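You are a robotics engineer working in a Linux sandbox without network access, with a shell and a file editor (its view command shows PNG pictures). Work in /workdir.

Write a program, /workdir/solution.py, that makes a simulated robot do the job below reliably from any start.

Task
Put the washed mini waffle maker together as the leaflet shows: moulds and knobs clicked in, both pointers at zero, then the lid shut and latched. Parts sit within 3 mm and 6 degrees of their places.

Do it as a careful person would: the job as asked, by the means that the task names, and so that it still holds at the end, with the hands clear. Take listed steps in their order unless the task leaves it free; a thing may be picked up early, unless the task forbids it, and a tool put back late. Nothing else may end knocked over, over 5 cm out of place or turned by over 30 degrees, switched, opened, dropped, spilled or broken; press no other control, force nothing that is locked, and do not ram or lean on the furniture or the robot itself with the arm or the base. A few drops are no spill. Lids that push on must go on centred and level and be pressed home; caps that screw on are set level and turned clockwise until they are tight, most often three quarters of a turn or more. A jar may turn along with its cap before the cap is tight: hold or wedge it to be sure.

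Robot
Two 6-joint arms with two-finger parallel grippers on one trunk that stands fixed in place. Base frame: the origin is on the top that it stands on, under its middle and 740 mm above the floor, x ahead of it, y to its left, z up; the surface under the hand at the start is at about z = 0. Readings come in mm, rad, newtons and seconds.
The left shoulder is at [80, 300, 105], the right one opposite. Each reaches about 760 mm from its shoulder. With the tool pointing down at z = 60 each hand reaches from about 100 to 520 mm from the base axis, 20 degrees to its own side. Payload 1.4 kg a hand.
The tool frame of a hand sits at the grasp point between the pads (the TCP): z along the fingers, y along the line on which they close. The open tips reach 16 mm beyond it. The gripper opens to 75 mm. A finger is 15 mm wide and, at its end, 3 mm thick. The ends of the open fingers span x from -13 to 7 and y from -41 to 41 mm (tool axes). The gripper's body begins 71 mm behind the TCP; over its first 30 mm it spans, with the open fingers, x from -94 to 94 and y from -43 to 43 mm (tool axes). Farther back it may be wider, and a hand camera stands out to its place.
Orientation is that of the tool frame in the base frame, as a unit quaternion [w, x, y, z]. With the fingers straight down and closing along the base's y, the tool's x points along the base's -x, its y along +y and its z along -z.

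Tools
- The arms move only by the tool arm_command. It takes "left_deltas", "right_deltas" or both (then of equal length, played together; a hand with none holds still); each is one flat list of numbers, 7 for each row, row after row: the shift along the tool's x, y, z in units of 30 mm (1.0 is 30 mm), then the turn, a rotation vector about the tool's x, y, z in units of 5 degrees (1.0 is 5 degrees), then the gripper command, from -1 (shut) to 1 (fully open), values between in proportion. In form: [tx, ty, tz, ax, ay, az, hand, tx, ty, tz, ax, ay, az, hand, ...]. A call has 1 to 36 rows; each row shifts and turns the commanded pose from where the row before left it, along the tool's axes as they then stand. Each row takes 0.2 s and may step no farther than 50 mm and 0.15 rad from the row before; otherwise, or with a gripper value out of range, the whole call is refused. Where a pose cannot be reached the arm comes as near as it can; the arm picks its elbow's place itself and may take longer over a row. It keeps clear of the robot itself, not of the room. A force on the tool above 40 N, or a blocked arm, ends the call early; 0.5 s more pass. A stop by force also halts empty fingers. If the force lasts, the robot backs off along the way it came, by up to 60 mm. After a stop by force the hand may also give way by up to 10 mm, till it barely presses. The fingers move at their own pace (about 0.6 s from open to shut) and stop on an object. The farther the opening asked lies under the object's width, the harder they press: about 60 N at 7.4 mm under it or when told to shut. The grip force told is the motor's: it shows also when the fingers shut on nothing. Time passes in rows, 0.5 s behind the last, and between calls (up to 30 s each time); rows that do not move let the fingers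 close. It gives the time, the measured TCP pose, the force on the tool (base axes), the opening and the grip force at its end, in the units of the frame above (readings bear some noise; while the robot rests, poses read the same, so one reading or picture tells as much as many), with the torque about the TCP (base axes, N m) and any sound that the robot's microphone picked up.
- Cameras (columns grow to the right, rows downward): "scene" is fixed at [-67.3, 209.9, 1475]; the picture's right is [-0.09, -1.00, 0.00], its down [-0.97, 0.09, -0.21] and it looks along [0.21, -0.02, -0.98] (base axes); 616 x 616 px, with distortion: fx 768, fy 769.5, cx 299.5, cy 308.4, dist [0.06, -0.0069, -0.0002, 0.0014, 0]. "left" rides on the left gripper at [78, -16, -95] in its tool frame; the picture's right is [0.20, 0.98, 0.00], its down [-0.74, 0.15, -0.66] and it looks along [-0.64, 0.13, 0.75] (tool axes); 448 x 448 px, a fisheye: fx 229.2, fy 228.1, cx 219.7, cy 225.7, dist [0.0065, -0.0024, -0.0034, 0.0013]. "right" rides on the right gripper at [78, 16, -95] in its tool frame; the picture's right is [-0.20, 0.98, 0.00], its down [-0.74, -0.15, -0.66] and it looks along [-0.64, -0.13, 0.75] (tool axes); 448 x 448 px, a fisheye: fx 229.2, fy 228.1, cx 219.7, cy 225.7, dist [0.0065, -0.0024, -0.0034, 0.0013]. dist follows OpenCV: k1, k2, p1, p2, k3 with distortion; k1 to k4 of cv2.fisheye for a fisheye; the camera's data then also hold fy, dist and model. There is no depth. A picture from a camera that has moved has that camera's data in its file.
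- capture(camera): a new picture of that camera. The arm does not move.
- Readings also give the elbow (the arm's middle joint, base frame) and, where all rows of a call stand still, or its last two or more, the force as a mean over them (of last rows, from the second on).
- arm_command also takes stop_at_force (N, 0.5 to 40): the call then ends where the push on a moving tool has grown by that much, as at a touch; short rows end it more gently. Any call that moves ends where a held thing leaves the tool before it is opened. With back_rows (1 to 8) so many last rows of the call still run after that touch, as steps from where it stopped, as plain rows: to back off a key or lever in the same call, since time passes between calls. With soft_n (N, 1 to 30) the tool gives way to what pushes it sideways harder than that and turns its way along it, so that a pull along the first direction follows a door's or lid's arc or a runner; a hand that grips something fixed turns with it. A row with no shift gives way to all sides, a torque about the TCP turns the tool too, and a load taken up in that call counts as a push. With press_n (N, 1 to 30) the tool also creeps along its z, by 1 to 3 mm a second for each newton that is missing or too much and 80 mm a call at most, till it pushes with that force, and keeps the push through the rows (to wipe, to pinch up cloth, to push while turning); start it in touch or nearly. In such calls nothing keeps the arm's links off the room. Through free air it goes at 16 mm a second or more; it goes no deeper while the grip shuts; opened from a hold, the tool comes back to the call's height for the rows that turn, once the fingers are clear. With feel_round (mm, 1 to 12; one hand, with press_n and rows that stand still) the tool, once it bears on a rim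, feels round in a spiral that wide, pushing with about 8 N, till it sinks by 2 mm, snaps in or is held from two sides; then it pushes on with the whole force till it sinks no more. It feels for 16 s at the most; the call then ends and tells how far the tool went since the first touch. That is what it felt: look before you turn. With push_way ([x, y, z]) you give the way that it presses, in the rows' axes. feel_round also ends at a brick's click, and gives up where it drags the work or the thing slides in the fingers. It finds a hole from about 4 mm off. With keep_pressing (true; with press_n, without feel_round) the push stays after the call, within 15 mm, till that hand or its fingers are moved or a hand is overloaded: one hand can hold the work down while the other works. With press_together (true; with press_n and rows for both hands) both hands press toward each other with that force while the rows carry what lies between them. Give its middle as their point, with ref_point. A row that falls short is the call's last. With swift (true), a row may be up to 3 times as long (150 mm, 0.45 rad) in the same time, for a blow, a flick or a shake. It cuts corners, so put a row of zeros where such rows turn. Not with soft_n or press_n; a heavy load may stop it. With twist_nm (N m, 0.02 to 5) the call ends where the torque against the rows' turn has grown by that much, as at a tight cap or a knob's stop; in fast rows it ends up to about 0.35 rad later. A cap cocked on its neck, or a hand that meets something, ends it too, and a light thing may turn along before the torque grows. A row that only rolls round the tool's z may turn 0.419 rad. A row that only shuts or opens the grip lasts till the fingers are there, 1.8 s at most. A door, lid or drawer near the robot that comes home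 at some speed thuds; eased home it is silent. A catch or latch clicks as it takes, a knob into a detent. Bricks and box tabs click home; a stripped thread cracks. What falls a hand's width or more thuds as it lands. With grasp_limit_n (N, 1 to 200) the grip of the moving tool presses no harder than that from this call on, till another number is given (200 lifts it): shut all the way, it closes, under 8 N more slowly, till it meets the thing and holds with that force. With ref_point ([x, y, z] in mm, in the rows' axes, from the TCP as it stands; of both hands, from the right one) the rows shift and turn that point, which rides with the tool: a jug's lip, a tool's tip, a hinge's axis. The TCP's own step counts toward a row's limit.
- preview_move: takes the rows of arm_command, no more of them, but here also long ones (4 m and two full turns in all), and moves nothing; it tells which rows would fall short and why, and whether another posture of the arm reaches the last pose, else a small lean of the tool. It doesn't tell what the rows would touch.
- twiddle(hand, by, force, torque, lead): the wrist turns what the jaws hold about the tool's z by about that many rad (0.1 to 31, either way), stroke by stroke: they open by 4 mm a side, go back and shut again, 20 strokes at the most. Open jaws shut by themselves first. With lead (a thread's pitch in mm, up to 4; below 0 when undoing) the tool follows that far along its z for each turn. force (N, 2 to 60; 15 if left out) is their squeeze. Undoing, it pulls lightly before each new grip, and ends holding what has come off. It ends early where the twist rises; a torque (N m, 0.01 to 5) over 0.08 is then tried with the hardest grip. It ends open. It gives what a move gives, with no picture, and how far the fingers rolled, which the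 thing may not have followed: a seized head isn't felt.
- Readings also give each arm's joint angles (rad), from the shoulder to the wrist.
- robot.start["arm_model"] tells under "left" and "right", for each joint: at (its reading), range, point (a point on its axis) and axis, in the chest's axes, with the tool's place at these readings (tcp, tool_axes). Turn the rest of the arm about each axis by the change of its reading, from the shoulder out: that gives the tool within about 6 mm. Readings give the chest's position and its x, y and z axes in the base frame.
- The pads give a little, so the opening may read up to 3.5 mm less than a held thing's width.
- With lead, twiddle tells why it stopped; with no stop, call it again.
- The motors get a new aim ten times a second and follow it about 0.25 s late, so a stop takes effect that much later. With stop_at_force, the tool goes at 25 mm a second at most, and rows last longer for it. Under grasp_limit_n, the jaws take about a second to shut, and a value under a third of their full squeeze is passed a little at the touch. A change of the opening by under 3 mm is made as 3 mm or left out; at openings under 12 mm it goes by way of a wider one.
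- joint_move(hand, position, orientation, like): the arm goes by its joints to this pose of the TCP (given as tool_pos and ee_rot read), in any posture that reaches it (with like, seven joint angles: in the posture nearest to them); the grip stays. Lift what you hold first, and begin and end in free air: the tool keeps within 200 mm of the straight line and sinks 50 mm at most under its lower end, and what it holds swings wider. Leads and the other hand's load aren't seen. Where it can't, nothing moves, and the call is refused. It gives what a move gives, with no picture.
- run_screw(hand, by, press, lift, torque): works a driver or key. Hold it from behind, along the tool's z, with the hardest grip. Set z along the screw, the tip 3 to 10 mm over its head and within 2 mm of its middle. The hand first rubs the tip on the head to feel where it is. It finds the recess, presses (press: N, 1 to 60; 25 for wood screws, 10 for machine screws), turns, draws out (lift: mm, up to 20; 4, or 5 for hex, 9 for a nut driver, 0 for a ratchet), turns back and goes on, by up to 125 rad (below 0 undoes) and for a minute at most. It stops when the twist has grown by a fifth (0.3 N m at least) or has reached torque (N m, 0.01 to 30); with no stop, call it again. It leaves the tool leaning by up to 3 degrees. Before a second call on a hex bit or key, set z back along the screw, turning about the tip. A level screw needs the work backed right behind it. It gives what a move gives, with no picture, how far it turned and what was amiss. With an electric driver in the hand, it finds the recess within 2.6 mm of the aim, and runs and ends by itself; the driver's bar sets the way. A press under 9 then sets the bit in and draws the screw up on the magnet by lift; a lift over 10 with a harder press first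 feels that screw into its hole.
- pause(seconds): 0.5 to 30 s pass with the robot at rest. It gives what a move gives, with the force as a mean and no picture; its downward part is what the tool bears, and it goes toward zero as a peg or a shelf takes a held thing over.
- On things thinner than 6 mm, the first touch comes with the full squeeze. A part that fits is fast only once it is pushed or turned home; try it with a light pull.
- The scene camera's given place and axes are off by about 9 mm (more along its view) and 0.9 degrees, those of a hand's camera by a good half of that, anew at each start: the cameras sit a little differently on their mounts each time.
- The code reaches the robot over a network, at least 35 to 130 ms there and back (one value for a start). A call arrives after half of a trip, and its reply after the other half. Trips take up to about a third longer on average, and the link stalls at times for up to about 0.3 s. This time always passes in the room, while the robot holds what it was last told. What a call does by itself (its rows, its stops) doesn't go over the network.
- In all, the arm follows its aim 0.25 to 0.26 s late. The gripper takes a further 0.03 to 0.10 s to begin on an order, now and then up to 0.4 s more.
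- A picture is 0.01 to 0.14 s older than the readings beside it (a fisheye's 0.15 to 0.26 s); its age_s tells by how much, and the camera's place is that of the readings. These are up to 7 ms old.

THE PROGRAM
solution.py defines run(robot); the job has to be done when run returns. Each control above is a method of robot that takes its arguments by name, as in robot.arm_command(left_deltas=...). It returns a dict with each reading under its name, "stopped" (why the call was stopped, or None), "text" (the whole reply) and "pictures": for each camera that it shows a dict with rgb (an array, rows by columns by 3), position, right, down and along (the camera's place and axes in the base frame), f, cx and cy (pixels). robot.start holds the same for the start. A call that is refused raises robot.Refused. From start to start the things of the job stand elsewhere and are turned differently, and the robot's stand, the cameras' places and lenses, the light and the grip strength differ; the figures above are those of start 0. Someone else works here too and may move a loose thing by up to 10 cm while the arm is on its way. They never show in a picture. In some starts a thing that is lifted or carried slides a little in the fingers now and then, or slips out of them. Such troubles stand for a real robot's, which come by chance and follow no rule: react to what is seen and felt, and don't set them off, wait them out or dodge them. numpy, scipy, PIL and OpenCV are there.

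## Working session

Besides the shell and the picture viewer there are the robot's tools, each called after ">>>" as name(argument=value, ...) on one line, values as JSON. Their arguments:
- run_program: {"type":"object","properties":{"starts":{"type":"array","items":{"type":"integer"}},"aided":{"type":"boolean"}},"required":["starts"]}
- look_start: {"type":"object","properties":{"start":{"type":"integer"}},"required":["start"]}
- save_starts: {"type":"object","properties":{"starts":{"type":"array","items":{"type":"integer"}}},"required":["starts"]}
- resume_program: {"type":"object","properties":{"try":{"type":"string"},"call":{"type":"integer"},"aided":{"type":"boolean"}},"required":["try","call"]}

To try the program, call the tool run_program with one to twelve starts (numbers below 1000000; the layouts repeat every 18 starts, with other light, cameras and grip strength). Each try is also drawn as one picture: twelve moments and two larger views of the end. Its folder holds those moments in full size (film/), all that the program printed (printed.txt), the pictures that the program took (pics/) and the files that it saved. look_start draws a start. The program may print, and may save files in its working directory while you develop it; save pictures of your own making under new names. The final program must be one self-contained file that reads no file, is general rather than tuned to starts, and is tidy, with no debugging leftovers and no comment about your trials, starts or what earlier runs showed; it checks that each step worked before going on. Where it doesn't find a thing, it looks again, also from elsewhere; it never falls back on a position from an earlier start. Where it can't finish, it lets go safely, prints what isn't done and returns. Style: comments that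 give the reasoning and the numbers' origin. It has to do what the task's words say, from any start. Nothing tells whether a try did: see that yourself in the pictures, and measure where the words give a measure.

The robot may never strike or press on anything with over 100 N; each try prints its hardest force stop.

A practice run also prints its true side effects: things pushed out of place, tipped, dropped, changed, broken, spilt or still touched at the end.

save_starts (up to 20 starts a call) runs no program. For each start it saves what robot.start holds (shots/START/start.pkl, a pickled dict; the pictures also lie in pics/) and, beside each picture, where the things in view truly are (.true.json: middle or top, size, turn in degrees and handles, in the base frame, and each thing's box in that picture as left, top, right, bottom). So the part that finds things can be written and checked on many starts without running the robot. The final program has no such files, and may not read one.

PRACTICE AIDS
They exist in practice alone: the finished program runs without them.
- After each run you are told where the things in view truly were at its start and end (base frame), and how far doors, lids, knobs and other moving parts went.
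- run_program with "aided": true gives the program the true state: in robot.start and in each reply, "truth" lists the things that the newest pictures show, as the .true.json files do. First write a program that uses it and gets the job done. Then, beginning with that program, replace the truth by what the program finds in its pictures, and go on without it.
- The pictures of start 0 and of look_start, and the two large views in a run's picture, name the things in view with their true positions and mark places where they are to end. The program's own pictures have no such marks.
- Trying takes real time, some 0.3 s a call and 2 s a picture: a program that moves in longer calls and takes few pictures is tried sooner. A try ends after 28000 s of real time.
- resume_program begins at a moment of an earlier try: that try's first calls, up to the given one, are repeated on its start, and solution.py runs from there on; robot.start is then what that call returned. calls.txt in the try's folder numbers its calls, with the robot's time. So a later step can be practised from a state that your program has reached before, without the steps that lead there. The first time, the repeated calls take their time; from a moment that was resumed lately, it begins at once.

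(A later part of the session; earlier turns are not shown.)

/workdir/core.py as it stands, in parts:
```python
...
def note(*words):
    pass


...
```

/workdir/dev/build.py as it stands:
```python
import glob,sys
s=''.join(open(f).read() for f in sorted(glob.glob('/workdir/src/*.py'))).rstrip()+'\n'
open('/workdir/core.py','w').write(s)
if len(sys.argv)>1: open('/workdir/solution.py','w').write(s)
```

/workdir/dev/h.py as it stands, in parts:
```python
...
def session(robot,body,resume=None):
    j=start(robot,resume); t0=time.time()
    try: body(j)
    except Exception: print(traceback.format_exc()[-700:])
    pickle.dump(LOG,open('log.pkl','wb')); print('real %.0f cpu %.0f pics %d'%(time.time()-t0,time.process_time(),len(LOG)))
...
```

```bash
cd /workdir && cat src/60_room.py src/70_plan.py
```

```text
# --------------------------------------------------------------------------- the room
# The hand as points with a radius, in the tool's axes. The radii hold a margin that grows with the
# distance from the fingertips, which is all that the camera guides.

# Sections of a finger: z, x of its sloping front edge (the back edge is at 7), thickness, margin.
FINGER = np.array([(x, y, z, margin) for z, front, thick, margin in (
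    (16, -3, 3, 0), (11, -8, 3.7, 0), (6, -13, 4.5, 0), (-3, -21, 6, 1), (-12, -30, 8, 2), (-24, -41, 14, 3),
    (-35, -51, 19, 4), (-47, -85, 28, 5), (-64, -85, 28, 5)) for x in np.linspace(front, 7, 3) for y in (0, thick)])
PALM = np.array([(x, y, z, 6) for x in (-94, -60, -26, 8) for y in (-43, 0, 43) for z in (-62, -82)] +
                [(-44, 0, z, 36) for z in (-100, -130, -160)] +         # the roll joint's housing
                [(85, -16, -95, 23), (50, -16, -95, 18)])               # the camera and its stalk
TABLE = solid(np.eye(4), (-900, 900), (-900, 900), (-99, 0))


def hinged(angle):
    """How the lid has moved, in the maker's frame, when it is raised by this angle (180 is shut)."""
    return HINGE @ spin(x=-angle) @ inv(HINGE)


def arm_points(arm, q, opening):
    """Points (x, y, z, radius) of the hand and of the wrist, whose motor stands out 90 mm."""
    pose, axes, points = arm.kin.chain(q + arm.offsets)
    finger = FINGER + [0, opening / 2, 0, 0]
    hand = np.vstack([finger, finger * [1, -1, 1, 1], PALM])
    middle = points[5] + axes[5] * ((points[4] - points[5]) @ axes[5])
    ring = [middle + 90 * axes[4] + 32 * (np.cos(a) * axes[3] + np.sin(a) * np.cross(axes[4], axes[3]))
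            for a in np.arange(8) * np.pi / 4]
    places = np.vstack([carry(pose, hand[:, :3]), ring, points[3], (points[2] + points[3]) / 2])
    return np.column_stack([carry(arm.base, places), np.r_[hand[:, 3], [6] * 8, 48, 40]])


class Room:
    """What is known of the surroundings, to keep the arm clear of them."""

    def __init__(self, foot):
        self.maker, self.lid = None, 0.0
        self.loose, self.seated = [], []        # in the base frame and in the maker's
        self.rightmost = np.inf                 # right of all parts lie other people's things
        self.gap = None                         # the middle of the gap between the leaflets
        self.wall = None                        # y of the side wall
        # The robot's mast, and the plate and the housing of the arm's own foot.
        self.fixed = [solid(np.eye(4), (-50, 50), (-50, 50), (0, 400), 50),
                      solid(shift(*foot), (-35, 35), (-100, 100), (0, 5)),
                      solid(shift(*foot), (-40, 40), (-40, 40), (0, 110), 40)]

    def add_wall(self, y, slope):
        self.wall = y
        self.fixed.append(solid(flat(self.maker[0, 3], y, np.degrees(slope)), (-900, 900), (-2, 300), (0, 900)))

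    def add_leaflets(self, x, left_end, right_start):
        """Two leaflets on deep stands, in one plane with a gap between."""
        self.gap = np.array([x, (left_end + right_start) / 2])
        for ys in ((left_end - 4, 900), (-900, right_start + 4)):
            self.fixed.append(solid(shift(x) @ spin(y=LEAN), (-5, 250), ys, (-140, 305)))

    def maker_solids(self, lid=None):
        pose, turned = self.maker, self.maker @ hinged(self.lid if lid is None else lid)
        return [solid(pose, (-151, 104), (-77, 77), (0, 38), 10),           # the base
                solid(pose, (-90, 98), (-105, -78), (20, 56)),              # the hinge
                solid(turned, (-102, 102), (-260.5, -105), (2, 36), 10),
                solid(turned, (-112, -100), (-198, -169), (29, 35)),        # the lid's tab
                solid(turned, (-21, 21), (-294, -258), (20, 33)),           # its handle
                solid(pose, (-147, -113), (-15, 15), (38, 54))]             # the latch

    def overhangs(self, part):
        """Whether the open lid's tab or handle would catch a part as it is lifted off the table."""
        return not part.on_maker and distances(np.array(self.maker_solids()[3:5]), part.outline() + [0, 0, 30]).min() < 6

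    def standing(self):
        """All but the loose parts."""
        if self.maker is None:
            return np.array(self.fixed)
        seated = [part.solid(self.maker @ hinged(self.lid if part.pose[1, 3] < HINGE[1, 3] else 0))
                  for part in self.seated]
        return np.array(self.fixed + self.maker_solids() + seated)

    def things(self, without=None):
        loose = [part.solid() for part in self.loose if part is not without and part.weight > SURE]
        return np.vstack([self.standing(), *loose])

    def solids(self, without=None):
        return np.vstack([TABLE, self.things(without)])


def clearance(arm, q, opening, solids, held=None):
    """Least distance of the arm, and of the part in its fingers, from the solids and from its own
    shoulder, less the margins."""
    points = arm_points(arm, q, opening)
    if held is not None:
        outline = carry(arm.model(q), held.outline())
        points = np.vstack([points, np.column_stack([outline, np.zeros(len(outline))])])
    return min((distances(solids, points[:, :3]) - points[:, 3]).min(), arm.leeway(q) - 3)


# --------------------------------------------------------------------------- planning

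SEAT_Z = 37.0               # a seated part's underside
TIP = shift(2, 0, 16)       # the middle of the fingertips' ends, in the tool's axes
FINGERTIP = np.array([(x, y, z) for z in range(16, -12, -1) for x in (z - 19, 7) for y in (0, 5.4 - 0.15 * z)])
# The leaflet's steps 2 to 6. Far seats come first, so that parts don't hide them from the camera.
SEATS = ([(MOULD, shift(35 * x, 35 * y, SEAT_Z)) for x, y in CORNERS] +
         [(MOULD, LID_SEATS @ shift(35 * x, 35 * y, SEAT_Z)) for x, y in CORNERS] +
         [(TROUGH, shift(84 * x, 0, SEAT_Z)) for x in (1, -1)] +
         [(CUP, shift(84 * x, 57.8 * y, SEAT_Z)) for y in (-1, 1) for x in (-y, y)] +
         [(HEAT, shift(-130, 46.6, SEAT_Z + 1)), (TIMER, shift(-130, -46.6, SEAT_Z + 1))])
PITCHES = (5, 10, 0, 15, -5, 20, -10, 24, -15, 28, -20)
HOVER = 15.0                # height of the last look before a descent
ROOMY = 5.0                 # more clearance than this is worth nothing


def grasp(heading, pitch):
    """The tool's pose in a part's frame. The fingertips stay 6 mm over the underside, since
    the seats' rims come up to 4."""
    tips = 6 + 5 * abs(np.sin(np.radians(pitch)))
    return tool_down((0, 0, tips), heading, pitch) @ inv(TIP)


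def posture_cost(arm, pose, opening, solids, leeway=0.0):
    """How cramped it is to settle over a pose and go down to it; inf if that can't be done, or only
    with less than this leeway at the shoulder."""
    if any(gap(pose, snag) < 12 and np.linalg.norm(to_six(inv(snag) @ pose)[3:]) < 0.35 for snag in arm.snags):
        return np.inf
    q = arm.joints(pose, 0.1)
    least = -1 if q is None else clearance(arm, q, opening, solids)
    if least <= 0:
        return np.inf
    back = arm.above(q, HOVER) + BACK_OFF + APPROACH * DEAD_BAND
    least, near = min(least, clearance(arm, back, opening, solids) + 3), min(arm.leeway(q), arm.leeway(back))
    if least <= 0 or near < leeway:
        return np.inf
    return 4 * max(ROOMY - least, 0) + 4 * max(25 - near, 0) + 3 * abs(q[5]) + 40 * max(0.2 - arm.kin.room(q), 0)


class Plan:
    """A way to take a part to its seat: the grasp, and the part's poses at both ends. A part that
    looks the same after a turn may be turned so at either end."""

    def __init__(self, cost=np.inf, grip=None, width=0.0, turn=0.0, goal=None):
        self.cost, self.grip, self.width, self.turn, self.goal = cost, grip, width, turn, goal


def grasps(kind):
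    """The ways to hold a part: cost, grasp, and the part's width between the pads."""
    # A mould takes a hard push, under which a slanting hand would slide off forward.
    for pitch in (pitch for pitch in PITCHES if kind is not MOULD or pitch <= 20):
        for heading in {180: (0, 90), 360: range(0, 360, 10)}.get(kind.period, (0,)):
            # The camera looks down by 49 degrees less the pitch; a flat view measures badly.
            yield abs(pitch - 5) * 0.4 + max(pitch - 20, 0), grasp(heading, pitch), 2 * kind.half[int(heading != 90)]


def best_turn(arm, kind, pose, grip, opening, solids):
    """The least posture cost among the turns that leave a part looking the same, and that turn."""
    return min((posture_cost(arm, pose @ spin(z=turn) @ grip, opening, solids, 12), turn)
               for turn in range(0, 360, kind.period or 15))


def plan_move(arm, room, part, seat, instead_of=None):
    kind, solids, best = part.kind, room.solids(without=instead_of), Plan()
    for cost, grip, width in () if room.overhangs(part) else grasps(kind):
        if cost < best.cost:
            take, turn = best_turn(arm, kind, part.pose, grip, min(width + 12, 75), solids)
            if cost + take < best.cost:
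                put, goal = best_turn(arm, kind, room.maker @ seat, grip, width + 8, solids)
                if cost + take + put < best.cost:
                    best = Plan(cost + take + put, grip, width, turn, seat @ spin(z=goal))
    return best


def cramped(arm, room, kind, seat):
    """Whether the wall leaves no grasp that sets a part into this seat with a good view of it."""
    solids = np.vstack([TABLE, room.standing()])
    return not any(best_turn(arm, kind, room.maker @ seat, grip, width + 8, solids)[0] < np.inf
                   for cost, grip, width in grasps(kind) if cost < 7)


def polar(arm, place):
    """Distance and direction of a place from the arm's foot."""
    x, y = place[:2] - arm.foot
    return np.hypot(x, y), np.degrees(np.arctan2(y, x))


def viewpoints(arm, room, place, count):
    """Up to so many joint angles from which the camera sees a place well, past the open fingers,
    each from another side; best first."""
    solids, (radius, azimuth) = room.solids(), polar(arm, place)
    aim = carry(flat(*arm.foot, azimuth), (max(radius, 165), 0, 0))     # the hand can't come nearer to its foot
    blockers, rolls = room.standing(), []
    for short, swing, pitch in itertools.product((0, 50, 100, 160), (0, -35, 35, -70, 70, -100, 100), (5, 20, -15)):
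        pose = flat(*aim[:2], azimuth + swing, place[2]) @ tool_down((-short - 10, 0, 70 + short / 3), 0, pitch)
        q = arm.joints(pose)
        if (q is not None and all(abs(q[5] - roll) > 0.8 for roll in rolls) and
                min(clearance(arm, at, 75, solids) for at in (q, q + BACK_OFF)) > 8 and arm.leeway(q) > 25 and
                not hidden(blockers, carry(pose, arm.mount[:3, 3]), place[None] + [0, 0, 20])[0]):
            yield q
            rolls.append(q[5])
            if len(rolls) == count:
                return


def pokes(part, azimuth):
    """Ways to put fingertips into a hollow part: cost, the tool's pose and the opening. In a trough
    or a cup they have to fit 7 mm deep, so that it can't tip over. One finger of the open hand
    reaches up to 30 mm nearer to the foot than the shut pair."""
    kind = part.kind
    if kind is MOULD:
        for (x, y), lean, roll in itertools.product([(0, 0)] + CORNERS, range(-36, 55, 6), (0, 45, -45, 90, -90)):
            tip = tool_down(carry(part.pose, (10 * x, 10 * y, 10)), azimuth, lean)
            yield abs(lean) + 15 * abs(x), tip @ spin(z=roll) @ inv(TIP), 0
    elif not kind.clicks:
        for lean, swing, roll, opening in itertools.product(range(-36, 37, 6), (0, 30, -30), range(-105, 106, 15), (0, 36, 60)):
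            turn = tool_down((0, 0, 0), azimuth + swing - yaw_of(part.pose), lean) @ spin(z=roll)
            finger = (FINGERTIP + [0, opening / 2, 0]) * [1, 1 if roll < 0 else -1, 1]
            inner, outer = carry(turn, finger), carry(turn, finger * [1, -1, 1])
            tips = inner if opening else np.vstack([inner, outer])
            tips = tips[tips[:, 2] < tips[:, 2].min() + 7]
            middle, play = (tips.max(0) + tips.min(0)) / 2, kind.half - 1.2 - np.ptp(tips, axis=0)[:2] / 2
            for end in () if play.min() < 0.5 + kind.round else (0,) if kind.round else (0, 1, -1):
                place = [0, end * (play[1] - 2), kind.height - 3.5] - middle
                if not opening or distances(part.solid()[None], carry(part.pose, outer + place)).min() > 8:
                    yield abs(lean) + abs(swing) / 10 + 15 * abs(end) + opening / 4, part.pose @ shift(*place) @ turn, opening


def pinches(part):
    """Ways to pinch a small part on the table: cost, the tool's pose, the opening, and the part's pose
    once the pads have squared it. A trough may be pinched askew and off its middle, as long as the
    pads, 24 mm wide, stay short of its end: on a corner they would squeeze it out."""
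    kind = part.kind
    spots = ([(0, heading, 0) for heading in range(0, 360, 15)] if kind.round else
             [(side * (20 - abs(askew) / 2), heading, askew)
              for side, heading, askew in itertools.product((0, 1, -1), (90, 270), range(-32, 33, 8))])
    for (y, heading, askew), pitch, tilt in itertools.product(spots, range(-36, 43, 6), (0, 10, -10)):
        opening = 2 * kind.half[0] / np.cos(np.radians(askew)) + 24 * abs(np.tan(np.radians(askew))) + 12
        higher = max(opening / 2 * abs(np.sin(np.radians(tilt))) - 3, -1.5)     # for the lower finger's sake
        spot = part.pose @ shift(0, y) @ spin(z=askew)
        yield (abs(pitch) + abs(askew) + 2 * abs(tilt) + abs(y) / 3,
               spot @ shift(z=higher) @ spin(z=heading) @ spin(x=tilt) @ grasp(0, pitch), opening, spot @ shift(0, -y))


def holds(arm, room, part, to_lift=False):
    """The best ways to get hold of a part that no grasp suits: the tool's pose, the opening, and the
    part's pose once it is pinched (None for a poke). Since the part needn't fit a seat, the hand may lean far."""
    options = [] if to_lift else [(*poke, None) for poke in pokes(part, polar(arm, part.pose[:3, 3])[1])]
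    if part.kind is not MOULD:
        options += [(cost + 30, *rest) for cost, *rest in pinches(part)]
    solids, good = room.solids(without=part), []
    for cost, pose, opening, squared in sorted(options, key=lambda option: option[0]):
        if len(good) > 25 and cost > good[0][0]:
            break
        cost += posture_cost(arm, pose, opening, solids)
        good = sorted(good + [(cost, pose, opening, squared)] * int(cost < np.inf), key=lambda hold: hold[0])
    return [hold[1:] for hold in good[:25]]


def plan_drag(arm, room, part, good):
    """The shortest way to slide a part to where good(part) holds: the tool's pose at the start,
    the opening, whether to pinch, and the shift; or None. A part that is hemmed in close to the foot
    is drawn just a little way out, where there are more ways to take it."""
    others, things, ways = room.solids(without=part), room.things(without=part), holds(arm, room, part)
    radius, azimuth = polar(arm, part.pose[:3, 3])
    rim = part.outline() + [0, 0, part.kind.height / 2]
    now = min(distances(things, rim).min(), 4) - 0.5
    swings = sorted(range(-165, 181, 15), key=abs)
    whole = [(length, swing, False) for length in range(40, 241, 25) for swing in swings]
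    short = [(length, swing, True) for length in (45, 35, 25) for swing in swings[:7] if radius < 125]
    for length, swing, any_place in whole + short:
        heading = np.radians(azimuth + swing + 180 * (radius > 300))
        way = length * np.array([np.cos(heading), np.sin(heading), 0])
        shares = np.linspace(0, 1, length // 15 + 1)[1:]
        x, y, _ = part.pose[:3, 3] + way
        if (not (any_place or 160 < polar(arm, np.array([x, y]))[0] < 500) or y < room.rightmost - 10 or
                distances(things, rim + way).min() < 12 or
                min(distances(things, rim + way * share).min() for share in shares) < now):
            continue
        for pose, opening, squared in ways:
            if all(posture_cost(arm, shift(*way * share) @ pose, opening, others) < np.inf for share in shares):
                if any_place or good(Part(part.kind, shift(*way) @ (part.pose if squared is None else squared))):
                    return pose, opening, squared is not None, way
                break
    return None


def free_spot(arm, room, held, opening, without=None):
    """A pose of the tool at which the held part stands on a free and handy spot of the table, or None."""
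    solids, things = room.solids(without), room.things(without)
    for space, radius, azimuth in itertools.product((30, 18, 8), (300, 350, 250, 400, 200, 450), range(-10, -76, -8)):
        options = []
        for yaw in range(0, 360, 15):
            there = Part(held.kind, flat(*arm.foot, azimuth) @ flat(radius, 0, yaw))
            if there.pose[1, 3] > room.rightmost - 10 and distances(things, there.outline() + [0, 0, 5]).min() > space:
                options.append((posture_cost(arm, there.pose @ inv(held.pose), opening, solids), yaw, there.pose))
        if options and min(options)[0] < 30:
            return min(options)[2] @ inv(held.pose)
    return None


def handle_grasp(angle, pitch, skew=0.0):
    """The tool's pose in the maker's frame when it pinches the sides of the lid's handle, which
    swivels between the pads as the lid rises by angle."""
    return hinged(angle) @ shift(0, -285, 26) @ spin(z=-skew) @ tool_down((0, 0, 0), 90, pitch + angle) @ shift(1, 0, -6)


def plan_lid(arm, room):
    """Angle, pitch and skew of handle_grasp along the lid's way, as far as the hand has room.
    High up the wrist can't point straight down, so the pads have to stand askew on the handle;
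    the pitches are chosen, by dynamic programming, to keep that skew small."""
    ways = {4: (0.0, [])}
    for angle in np.r_[0:169:6, 172, 175, 177, 179, 180]:
        solids, longer = np.array(room.fixed + room.maker_solids(angle)[:-2]), {}
        for pitch in range(-28, 45, 2 if angle > 160 else 4):
            options = [(cost + (pitch - before) ** 2, way) for before, (cost, way) in ways.items() if abs(pitch - before) <= 8]
            for skew in range(0, 27, 2) if options else ():
                q = arm.joints(room.maker @ handle_grasp(angle, pitch, skew), 0.04)
                if q is not None:
                    if clearance(arm, q, 42, solids) > (-5 if angle > 160 else 2):
                        longer[pitch] = (min(options)[0] + skew ** 2, min(options)[1] + [(angle, pitch, skew)])
                    break
        if not longer:
            break
        ways = longer
    way = np.array(min(ways.values())[1], float).reshape(-1, 3)
    if not len(way):
        raise Trouble("the fingers have no room at the lid's handle")
    way[1:, 2] = gaussian_filter1d(maximum_filter1d(way[:, 2], 3), 1.0)[1:]
    return way


def flap_grasp(angle, heading, pitch):
    """The tool's pose in the maker's frame when its tips pinch the sides of the latch's flap."""
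    return tool_down(carry(LATCH @ spin(y=angle), (-25, 0, 2)), heading, pitch) @ shift(-2, 0, -10)


def flap_push(angle, heading, tilt):
    """The tool's pose when the side of the shut fingers, 10 mm above their ends, lies against the
    flap's outer corner."""
    turn = spin(y=-tilt) @ tool_down((0, 0, 0), heading) @ shift(-2, 0, -6)
    section = carry(turn, [(x, y, 6) for x in (-13, 7) for y in (-4.5, 4.5)])
    return shift(*carry(LATCH @ spin(y=angle), (-30.5, 0, -1.5)) - [section[:, 0].max(), 0, 0]) @ turn


def first_clear(arm, room, pose_of, angles, choices, opening):
    """The first of the choices with which the arm has room at all these angles of the flap."""
    solids = np.array([TABLE] + room.fixed + room.maker_solids()[:-1] +
                      [part.solid(room.maker) for part in room.seated if part.kind.period == 360])
    for choice in choices:
        path = [arm.joints(room.maker @ pose_of(angle, *choice)) for angle in angles]
        if all(q is not None and clearance(arm, q, opening, solids) > -1.5 and arm.leeway(q) > 20 for q in path):
            return choice
    raise Trouble("the hand has no room at the latch")
```

```bash
cd /workdir && python dev/build.py && python dev/lint.py && cat > solution.py <<'E'
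import sys; sys.path.insert(0,'/workdir/dev')
from h import *
def run(robot): session(robot,whole,('039_start86',540))
E
ls runs | tail -8; ls runs/039_start86/*.pkl | tr '\n' ' '
```

```text
undefined set() set() unused set() set() {'reply'}
038_start69
039_start72
039_start74
039_start78
039_start81
039_start83
039_start86
039_start87
runs/039_start86/log.pkl runs/039_start86/s120.pkl runs/039_start86/s144.pkl runs/039_start86/s220.pkl runs/039_start86/s257.pkl runs/039_start86/s298.pkl runs/039_start86/s31.pkl runs/039_start86/s319.pkl runs/039_start86/s342.pkl runs/039_start86/s363.pkl runs/039_start86/s382.pkl runs/039_start86/s401.pkl runs/039_start86/s446.pkl runs/039_start86/s486.pkl runs/039_start86/s53.pkl runs/039_start86/s540.pkl runs/039_start86/s76.pkl runs/039_start86/s96.pkl 
```

>>> resume_program(try="039_start86", call=540)

```text
start 86: the program ran to its end; ended at 1565 s after 185 calls; force stops 2, the hardest at 40 N; side effects: none; picture: runs/040_start86/film.png
truly, at the start (base frame, mm): mini waffle maker middle [391.0, 471.0, 28.0], turned -90.0 degrees; drip trough middle [167.0, 386.0, 8.0], turned -78.0 degrees; drip trough middle [263.0, 252.0, 8.0], turned -81.0 degrees; corner cup middle [221.0, 405.0, 8.0], turned -70.0 degrees; corner cup middle [332.0, 154.0, 8.0], turned -80.0 degrees; corner cup middle [534.0, 141.0, 8.0], turned -106.0 degrees; mini mould middle [142.0, 183.0, 7.0], turned -77.0 degrees; mini mould middle [144.0, 80.0, 7.0], turned -105.0 degrees; mini mould middle [278.0, 80.0, 7.0], turned -91.0 degrees; mini mould middle [305.0, 9.0, 7.0], turned -88.0 degrees; mini mould middle [423.0, 116.0, 7.0], turned -82.0 degrees; mini mould middle [421.0, 0.0, 7.0], turned -94.0 degrees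; mini mould middle [633.0, 125.0, 7.0], turned -84.0 degrees; mini mould middle [539.0, 4.0, 7.0], turned -85.0 degrees; heat knob middle [227.0, 178.0, 9.0], turned -55.0 degrees; timer knob middle [283.0, 140.0, 9.0], turned -96.0 degrees
truly, at the end (base frame, mm): mini waffle maker middle [391.0, 470.0, 28.0], turned -91.0 degrees; drip trough middle [332.0, 479.0, 44.0], turned 89.0 degrees; heat knob middle [286.0, 527.0, 46.0], turned -91.0 degrees; timer knob middle [285.0, 433.0, 46.0], turned -91.0 degrees; big waffle middle [358.0, -410.0, 19.0], turned -90.0 degrees; raspberry middle [403.0, -170.0, 14.0], turned 63.0 degrees; raspberry middle [353.0, -170.0, 14.0], turned -78.0 degrees; breakfast plate middle [358.0, -410.0, 8.0], turned -90.0 degrees; blueberry middle [453.0, -170.0, 12.0], turned 94.0 degrees; raspberry middle [303.0, -170.0, 14.0], turned 141.0 degrees; blueberry middle [403.0, -121.0, 12.0], turned 0.0 degrees; raspberry middle [353.0, -121.0, 14.0], turned -31.0 degrees; fruit dish middle [378.0, -121.0, 6.0], turned -90.0 degrees; blueberry middle [453.0, -121.0, 12.0], turned 141.0 degrees; raspberry middle [253.0, -170.0, 14.0], turned 0.0 degrees; raspberry middle [303.0, -121.0, 14.0], turned -172.0 degrees
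truly, parts that move: waffle maker lid turns from 0 (shut) to 180 (open) degrees: 180 at the start, -0 to 180 on the way, -0 at the end; lid latch turns from 0 (shut) to 90 (open) degrees: 90 at the start, -0 to 90 on the way, -0 at the end
undone []
real 408 cpu 28 pics 18
```

```bash
cd /workdir && cat runs/040_start86/notes.txt | cut -c1-170 | grep -v "  lid " | tail -90
```

```text
544 p1 STATE drip trough t 1253.20
546 p2   maker 0.79 484 [ 0.9 -0.1  0.6  0.2 -0.4 -0.2] [0.1 0.1 0.1]
546 p2   lie 1.00 0.70 0.53 [-0.  -3.2  2. ]
546 p2 STATE corner cup t 1257.30
548 p3   maker 0.74 692 [-0.9 -0.2 -0.5  0.2 -0.   0.2] [0.1 0.1 0.1]
548 p3   lie 1.00 0.87 0.60 [ 2.8 -1.6  2. ]
548 p3 STATE corner cup t 1261.10
550 p4   maker 0.80 478 [ 0.3  2.   0.2  0.7 -0.1  0.1] [0.1 0.1 0.1]
550 p4   lie 1.00 0.75 0.50 [-2.  -3.5  4. ]
550 p4 STATE corner cup t 1266.20
552 p5   maker 0.76 426 [ 0.9 -1.2  0.4  0.2 -0.4 -0.1] [0.1 0.1 0.1]
552 p5   lie 1.00 0.44 0.48 [-4.  0.  4.]
554 p6   maker 0.71 553 [-2.2 -0.6  0.2  0.3 -0.3  0. ] [0.1 0.1 0.1]
554 p6   lie 1.00 0.35 0.42 [ 0.6 -1.   2. ]
557 p7   maker 0.81 285 [ 1.2  0.5 -0.   0.3 -0.2  0.1] [0.1 0.1 0.1]
564 p7 pinch 23.50 [ 2.7 -0.3 -1.  -0.6  0.1  0. ]
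564 p7     creep [ 2.9  2.8 -0. ] 0.00
565 p7     creep [2.7 2.6 0. ] 0.10
566 p7     creep [ 2.7  2.6 -0. ] 0.13
567 p7     creep [ 3.4  1.8 -0.1] 0.13
568 p7     creep [ 3.1  2.1 -0. ] 0.03
569 p7     creep [ 2.6  1.7 -0. ] -0.15
570 p7     creep [ 2.7  1.3 -0.1] -0.14
571 p7     creep [ 2.3  1.6 -0. ] -0.04
572 p7     creep [ 2.5  1.2 -0.1] -0.12
573 p7     creep [ 2.3  1.4 -0. ] -0.12
579 p8   maker 0.79 234 [-3.6 -0.6 -1.4  0.1 -0.1 -0.1] [0.1 0.1 0.1]
579 p8   lie 0.73 0.56 0.37 [1.6 2.8 2. ]
579 p8 STATE corner cup t 1319.20
579 p8 STATE all t 1319.20
582 p9   maker 0.65 144 [ 2.9 -1.3 -1.1  0.2  0.  -0. ] [0.9 0.9 0.5]
585 p9 pinch 41.90 [ 0.3 -0.1  1.8 -0.1 -0.6 -0.2]
586 p9   pull 3.87 [ 0.1 -0.6  0.5] [-5.2  5.1  0.4]
587 p9   pull 7.88 [ 0.3 -1.1  0.3] [-4.   7.7 -0.1]
588 p9   pull 7.13 [ 0.3 -2.  -0.2] [-4.   8.7 -0.3]
589 p9   pull 6.77 [ 0.3 -2.3 -0.2] [-2.8 10.1  0.3]
590 p9   pull 10.81 [ 0.3 -2.8 -0.4] [-4.3 11.9 -0.2]
591 p9   pull 10.25 [-0.  -3.4 -0.5] [-3.  12.6  0.2]
592 p9   pull 9.43 [-0.7 -4.3 -0.6] [-2.7 13.2 -0.5]
600 p10   maker 0.51 275 [ 0.8  3.8 -1.7 -0.1 -0.2 -0.7] [0.3 0.8 0.3]
602 p11   maker 0.68 155 [-0.7 -0.5 -0.4  0.2 -0.1  0.4] [0.9 0.9 0.5]
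606 p11 pinch 41.90 [ 1.6 -0.4  1.4  0.1 -0.6 -0.2]
607 p11   pull 4.51 [ 0.1 -1.1  0.2] [-4.   4.9  0. ]
608 p11   pull 9.31 [-0.3 -1.9 -0.1] [-4.9  8.3 -0.2]
609 p11   pull 8.85 [-0.1 -2.4 -0.2] [-6.5 10.3 -0.8]
610 p11   pull 8.32 [ 0.  -3.  -0.3] [-2.1 10.3  0.2]
618 p12   maker 0.55 231 [ 0.6  2.7 -1.8 -0.3 -0.2 -0.4] [0.5 0.8 0.3]
620 p13   maker 0.61 149 [-0.6  0.3 -0.7  0.1 -0.1  0.3] [0.9 0.9 0.5]
624 p13 pinch 42.10 [-0.7 -0.4  0.5  0.3 -0.5 -0.1]
624 p13 lid to [179.  32.   0.] 4.00 44.00 18.00
666 p14   knobs 0.82 59 6 [ 0.1  0.3  0.8  0.   0.1 -0.3]
666 p14   maker 0.11 67 [ 0.  -0.9  1.4 -0.4  0.1 -0.1] [0.4 0.8 0.8]
666 p14 flap (0 25)
668 p15   knobs 0.78 65 5 [ 1.4  0.3  0.7  0.1  0.  -0.4]
671 p15 pinch 29.70 [-1.4 -0.1 -1.6 -0.2  0.  -0.1]
672 p15   flap 1.66 a 4.68 r 0.28 y 0.74 [-0.5 -4.4 -0.2] 29.70
673 p15   flap 4.69 a 5.22 r -0.72 y -0.20 [-2.2 -0.3 -4.2] 29.70
674 p15   flap 4.49 a 5.73 r -0.78 y -0.31 [-0.3  0.8 -5.1] 29.70
675 p15   flap 4.29 a 6.19 r -0.74 y -0.31 [ 0.9  1.6 -7.2] 29.70
676 p15   flap 7.46 a 6.79 r -0.48 y -0.52 [ 0.2  0.9 -6.6] 29.70
677 p15   flap 6.28 a 9.48 r -0.69 y -0.44 [ 1.5  2.2 -8. ] 29.70
678 p15   flap 4.72 a 13.19 r -0.42 y -0.55 [  1.3   2.3 -10.8] 29.90
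679 p15   flap 5.00 a 20.54 r 0.09 y -0.50 [  0.5   2.  -10.2] 29.90
680 p15   flap 3.21 a 24.87 r 0.33 y -0.73 [  0.6   3.2 -10.2] 29.90
681 p15   flap 4.68 a 29.46 r 0.47 y -0.63 [  0.1   1.9 -10.5] 29.90
682 p15   flap 2.10 a 36.04 r 1.07 y -0.45 [ -1.    0.4 -11.3] 29.90
683 p15   flap 2.61 a 43.22 r 1.43 y -0.47 [ -3.6   0.8 -10. ] 29.90
684 p15   flap 2.40 a 54.50 r 2.17 y -0.57 [ -5.1  -1.3 -11.3] 29.90
692 p16   knobs 0.88 52 10 [-1.   0.3  0.9  0.1  0.   0.3]
695 p16   push 6.61 [-143.5   -3.9   60.1] [-3.6 -3.5 -1.2]
696 p16   push 2.27 [-140.8   -0.6   62.7] [-3.3 -3.7 -1.4]
697 p16   push 2.32 [-138.1    0.3   65.9] [-2.5 -1.8 -2.9]
698 p16   push 1.48 [-135.5   -0.    69.6] [-3.7 -1.2 -2.5]
699 p16   push 1.32 [-131.8    0.1   74.4] [-4.5 -2.4 -3.7]
700 p16   push 1.82 [-127.    -0.    76.9] [-4.4 -4.7 -3.1]
701 p16   push 0.86 [-123.5   -0.7   75.9] [-3.5 -4.1 -3.3]
702 p16   push 2.43 [-121.    -0.3   75.4] [-4.8 -1.8 -0.9]
703 p16   lean [-120.4   -0.4   75.3] 11.95 [-8.5 -3.2 -2.3]
704 p16   lean [-119.5   -0.    75.5] 11.54 [-10.5  -2.5  -0.8]
705 p16   lean [-118.8   -0.    75.8] 11.46 [-10.5  -1.7   1.3]
706 p16   lean [-118.3    0.1   75.8] 11.45 [-10.7   1.3   2.4]
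707 p16   lean [-118.1    0.3   75.6] 11.37 [-10.8   2.    2.5]
708 p16   lean [-117.6    0.4   75.7] 11.53 [-12.    2.4   1.9]
709 p16   lean [-115.     0.6   76. ] 12.02 [-11.2   3.7   2.8]
710 p16   lean [-114.5    0.6   75.9] 12.09 [-12.6   4.1   5.5]
711 p16   lean [-114.1    0.5   75.9] 12.17 [-12.3   4.    5.6]
712 p16   SOUND ['heard: click']
712 p16   lean [-113.6    0.6   76. ] 12.33 [-11.8   5.1   5.5]
713 p16   lean [-113.4    0.7   75.8] 12.41 [-13.1   5.3   8.6]
720 p16 STATE closed t 1551.30
```

View /workdir/runs/040_start86/film.png

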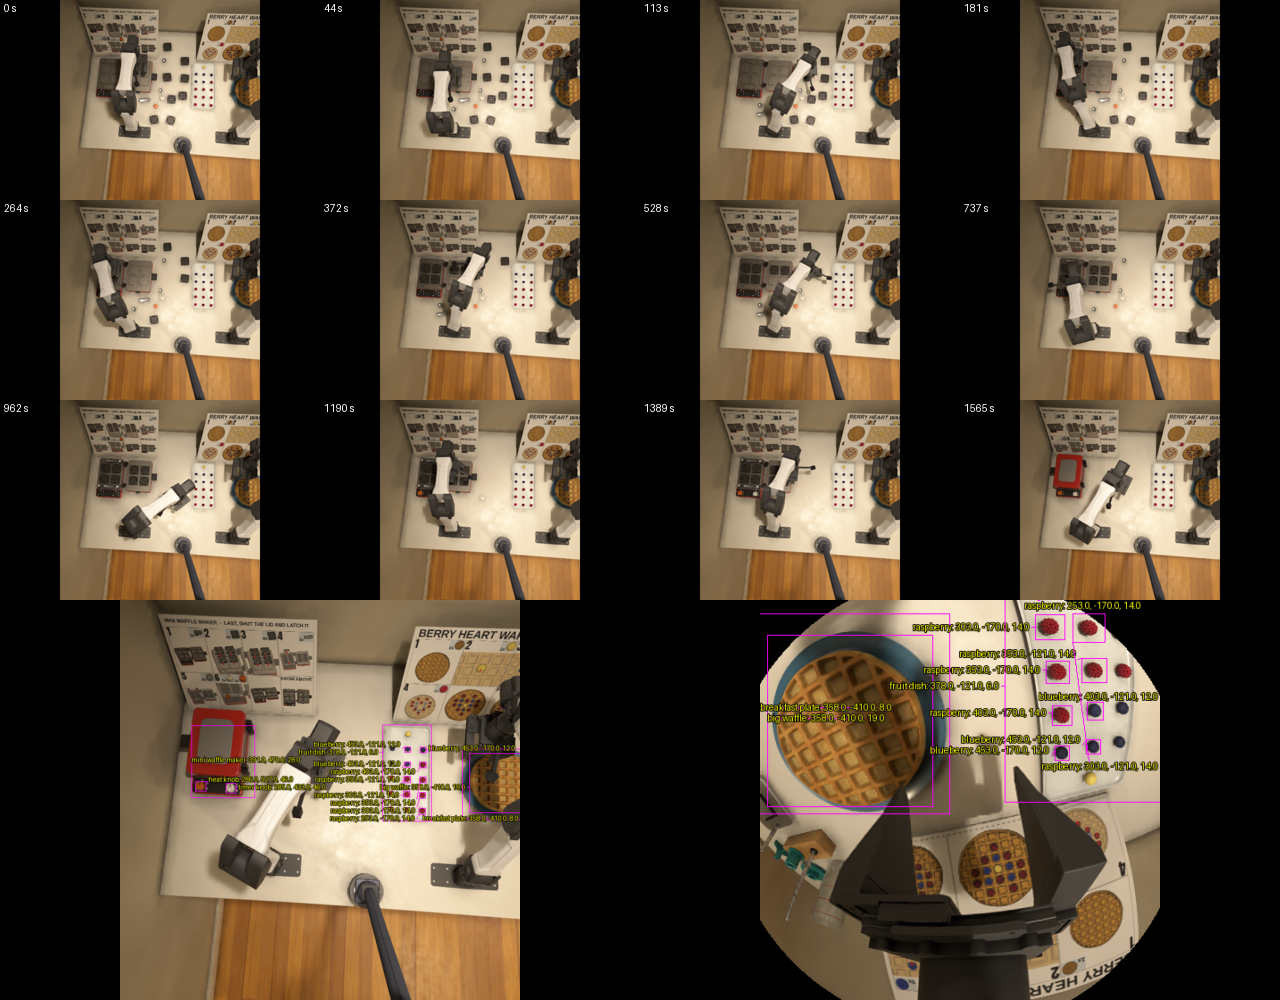

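```bash
cd /workdir && cat dev/x2.py; cat dev/w.py | head -50; cat dev/ed.py
```

```text
from h import *
def tr(j,part,tag):
    T=j.arm.robot.truth or []; T=T['things'] if isinstance(T,dict) else T
    c=(j.room.maker@part.pose)[:2,3]; P=[t for t in T if t['name']==part.kind.name and t['centre'][2]>30]
    m=[t['yaw'] for t in T if t['name']=='mini waffle maker']
    if not P: return note('  TRUE',tag,'none')
    t=min(P,key=lambda t:np.hypot(*(np.array(t['centre'][:2])-c))); note('  TRUE',tag,t['centre'],'tilt',t['tilt'],'yaw',t['yaw'],m)
_l,_r,_p=Job.lie_of,Job.reading_of,Job.put
def lie_of(j,p): o=_l(j,p); tr(j,p,'lie %s'%(None if o is None else o[:3,3])); return o
def reading_of(j,p): o=_r(j,p); tr(j,p,'reading %.1f'%o); return o
def put(j,plan):
    g=plan.goal
    if j.held.kind is HEAT: plan.goal=g@spin(z=7 if int(j.room.wall)%2 else -7)
    try: _p(j,plan)
    finally: plan.goal=g
Job.lie_of,Job.reading_of,Job.put=lie_of,reading_of,put
"""offline access to harness logs"""
import sys,os; sys.path.insert(0,'/workdir/dev'); os.environ.setdefault('OMP_NUM_THREADS','1')
_d=os.getcwd(); os.chdir('/tmp'); import h; os.chdir(_d)
from u import *
import core
core.note=lambda *w: print(*map(h.fmt,w))
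_Part=core.Part; core.Part.peak=1.0; core.Arm.snags=[]
class Run:
    def __init__(s,name): s.L=pickle.load(open(f'/workdir/runs/{name}/log.pkl','rb')); s.name=name
    def __len__(s): return len(s.L)
    def __getitem__(s,i):
        tag,pic,st,tr=s.L[i]; j=pickle.loads(st); v=View(j.arm,pic); v.tag=tag; v.truth=tr; v.job=j; return v
def sheet(run,ix,cols=4,size=340,half=None):
    R=Run(run) if isinstance(run,str) else run; ims=[]
    for i in ix:
        v=R[i]; im=cv2.resize(draw(v,k=1),(size,size)) if half is None else crop(v,v.arm.mount,np.array([0,0,25.]),half,size)
        cv2.putText(im,'%d %s'%(i,v.tag),(3,14),0,.45,(0,255,255)); ims.append(im)
    save('/workdir/v/a.png',ims,cols)
if __name__=='__main__':
    sheet(sys.argv[1],[int(a) for a in sys.argv[5:]],int(sys.argv[2]),int(sys.argv[3]),int(sys.argv[4]) or None)
def sub(f,*pairs):
    p='/workdir/src/'+f+('' if f.endswith('.py') else '.py'); s=open(p).read()
    for a,b in zip(pairs[::2],pairs[1::2]):
        assert s.count(a)==1,(s.count(a),a); s=s.replace(a,b)
    open(p,'w').write(s)
def between(f,a,b,new):
    p='/workdir/src/'+f+('' if f.endswith('.py') else '.py'); s=open(p).read(); i=s.index(a); k=s.index(b,i) if b else len(s); open(p,'w').write(s[:i]+new+s[k:])
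```

```bash
cd /workdir && sed -e '/^def put/,/finally/d' -e 's/^Job.lie_of,Job.reading_of,Job.put=.*/Job.lie_of,Job.reading_of=lie_of,reading_of/' dev/x2.py > dev/x3.py && cat >> dev/x3.py <<'E'
_a=Job.assemble
def assemble(j):
    _a(j); j.arm.robot.capture(camera='scene'); T=j.arm.robot.truth or []; T=T['things'] if isinstance(T,dict) else T
    for t in T:
        if t['centre'][2]>25: note('  FINAL',t['name'],t['centre'],'tilt',t['tilt'],'yaw',t['yaw'])
Job.assemble=assemble
E
cat dev/x3.py | tail -12; cat > solution.py <<'E'
import sys; sys.path.insert(0,'/workdir/dev')
from x3 import *
def run(robot): session(robot,whole)
E
cd /tmp && python -c "
import sys; sys.path.insert(0,'/workdir/dev'); import x3; print('ok')"
```

```text
    if not P: return note('  TRUE',tag,'none')
    t=min(P,key=lambda t:np.hypot(*(np.array(t['centre'][:2])-c))); note('  TRUE',tag,t['centre'],'tilt',t['tilt'],'yaw',t['yaw'],m)
_l,_r,_p=Job.lie_of,Job.reading_of,Job.put
def lie_of(j,p): o=_l(j,p); tr(j,p,'lie %s'%(None if o is None else o[:3,3])); return o
def reading_of(j,p): o=_r(j,p); tr(j,p,'reading %.1f'%o); return o
Job.lie_of,Job.reading_of=lie_of,reading_of
_a=Job.assemble
def assemble(j):
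    _a(j); j.arm.robot.capture(camera='scene'); T=j.arm.robot.truth or []; T=T['things'] if isinstance(T,dict) else T
    for t in T:
        if t['centre'][2]>25: note('  FINAL',t['name'],t['centre'],'tilt',t['tilt'],'yaw',t['yaw'])
Job.assemble=assemble
ok
```

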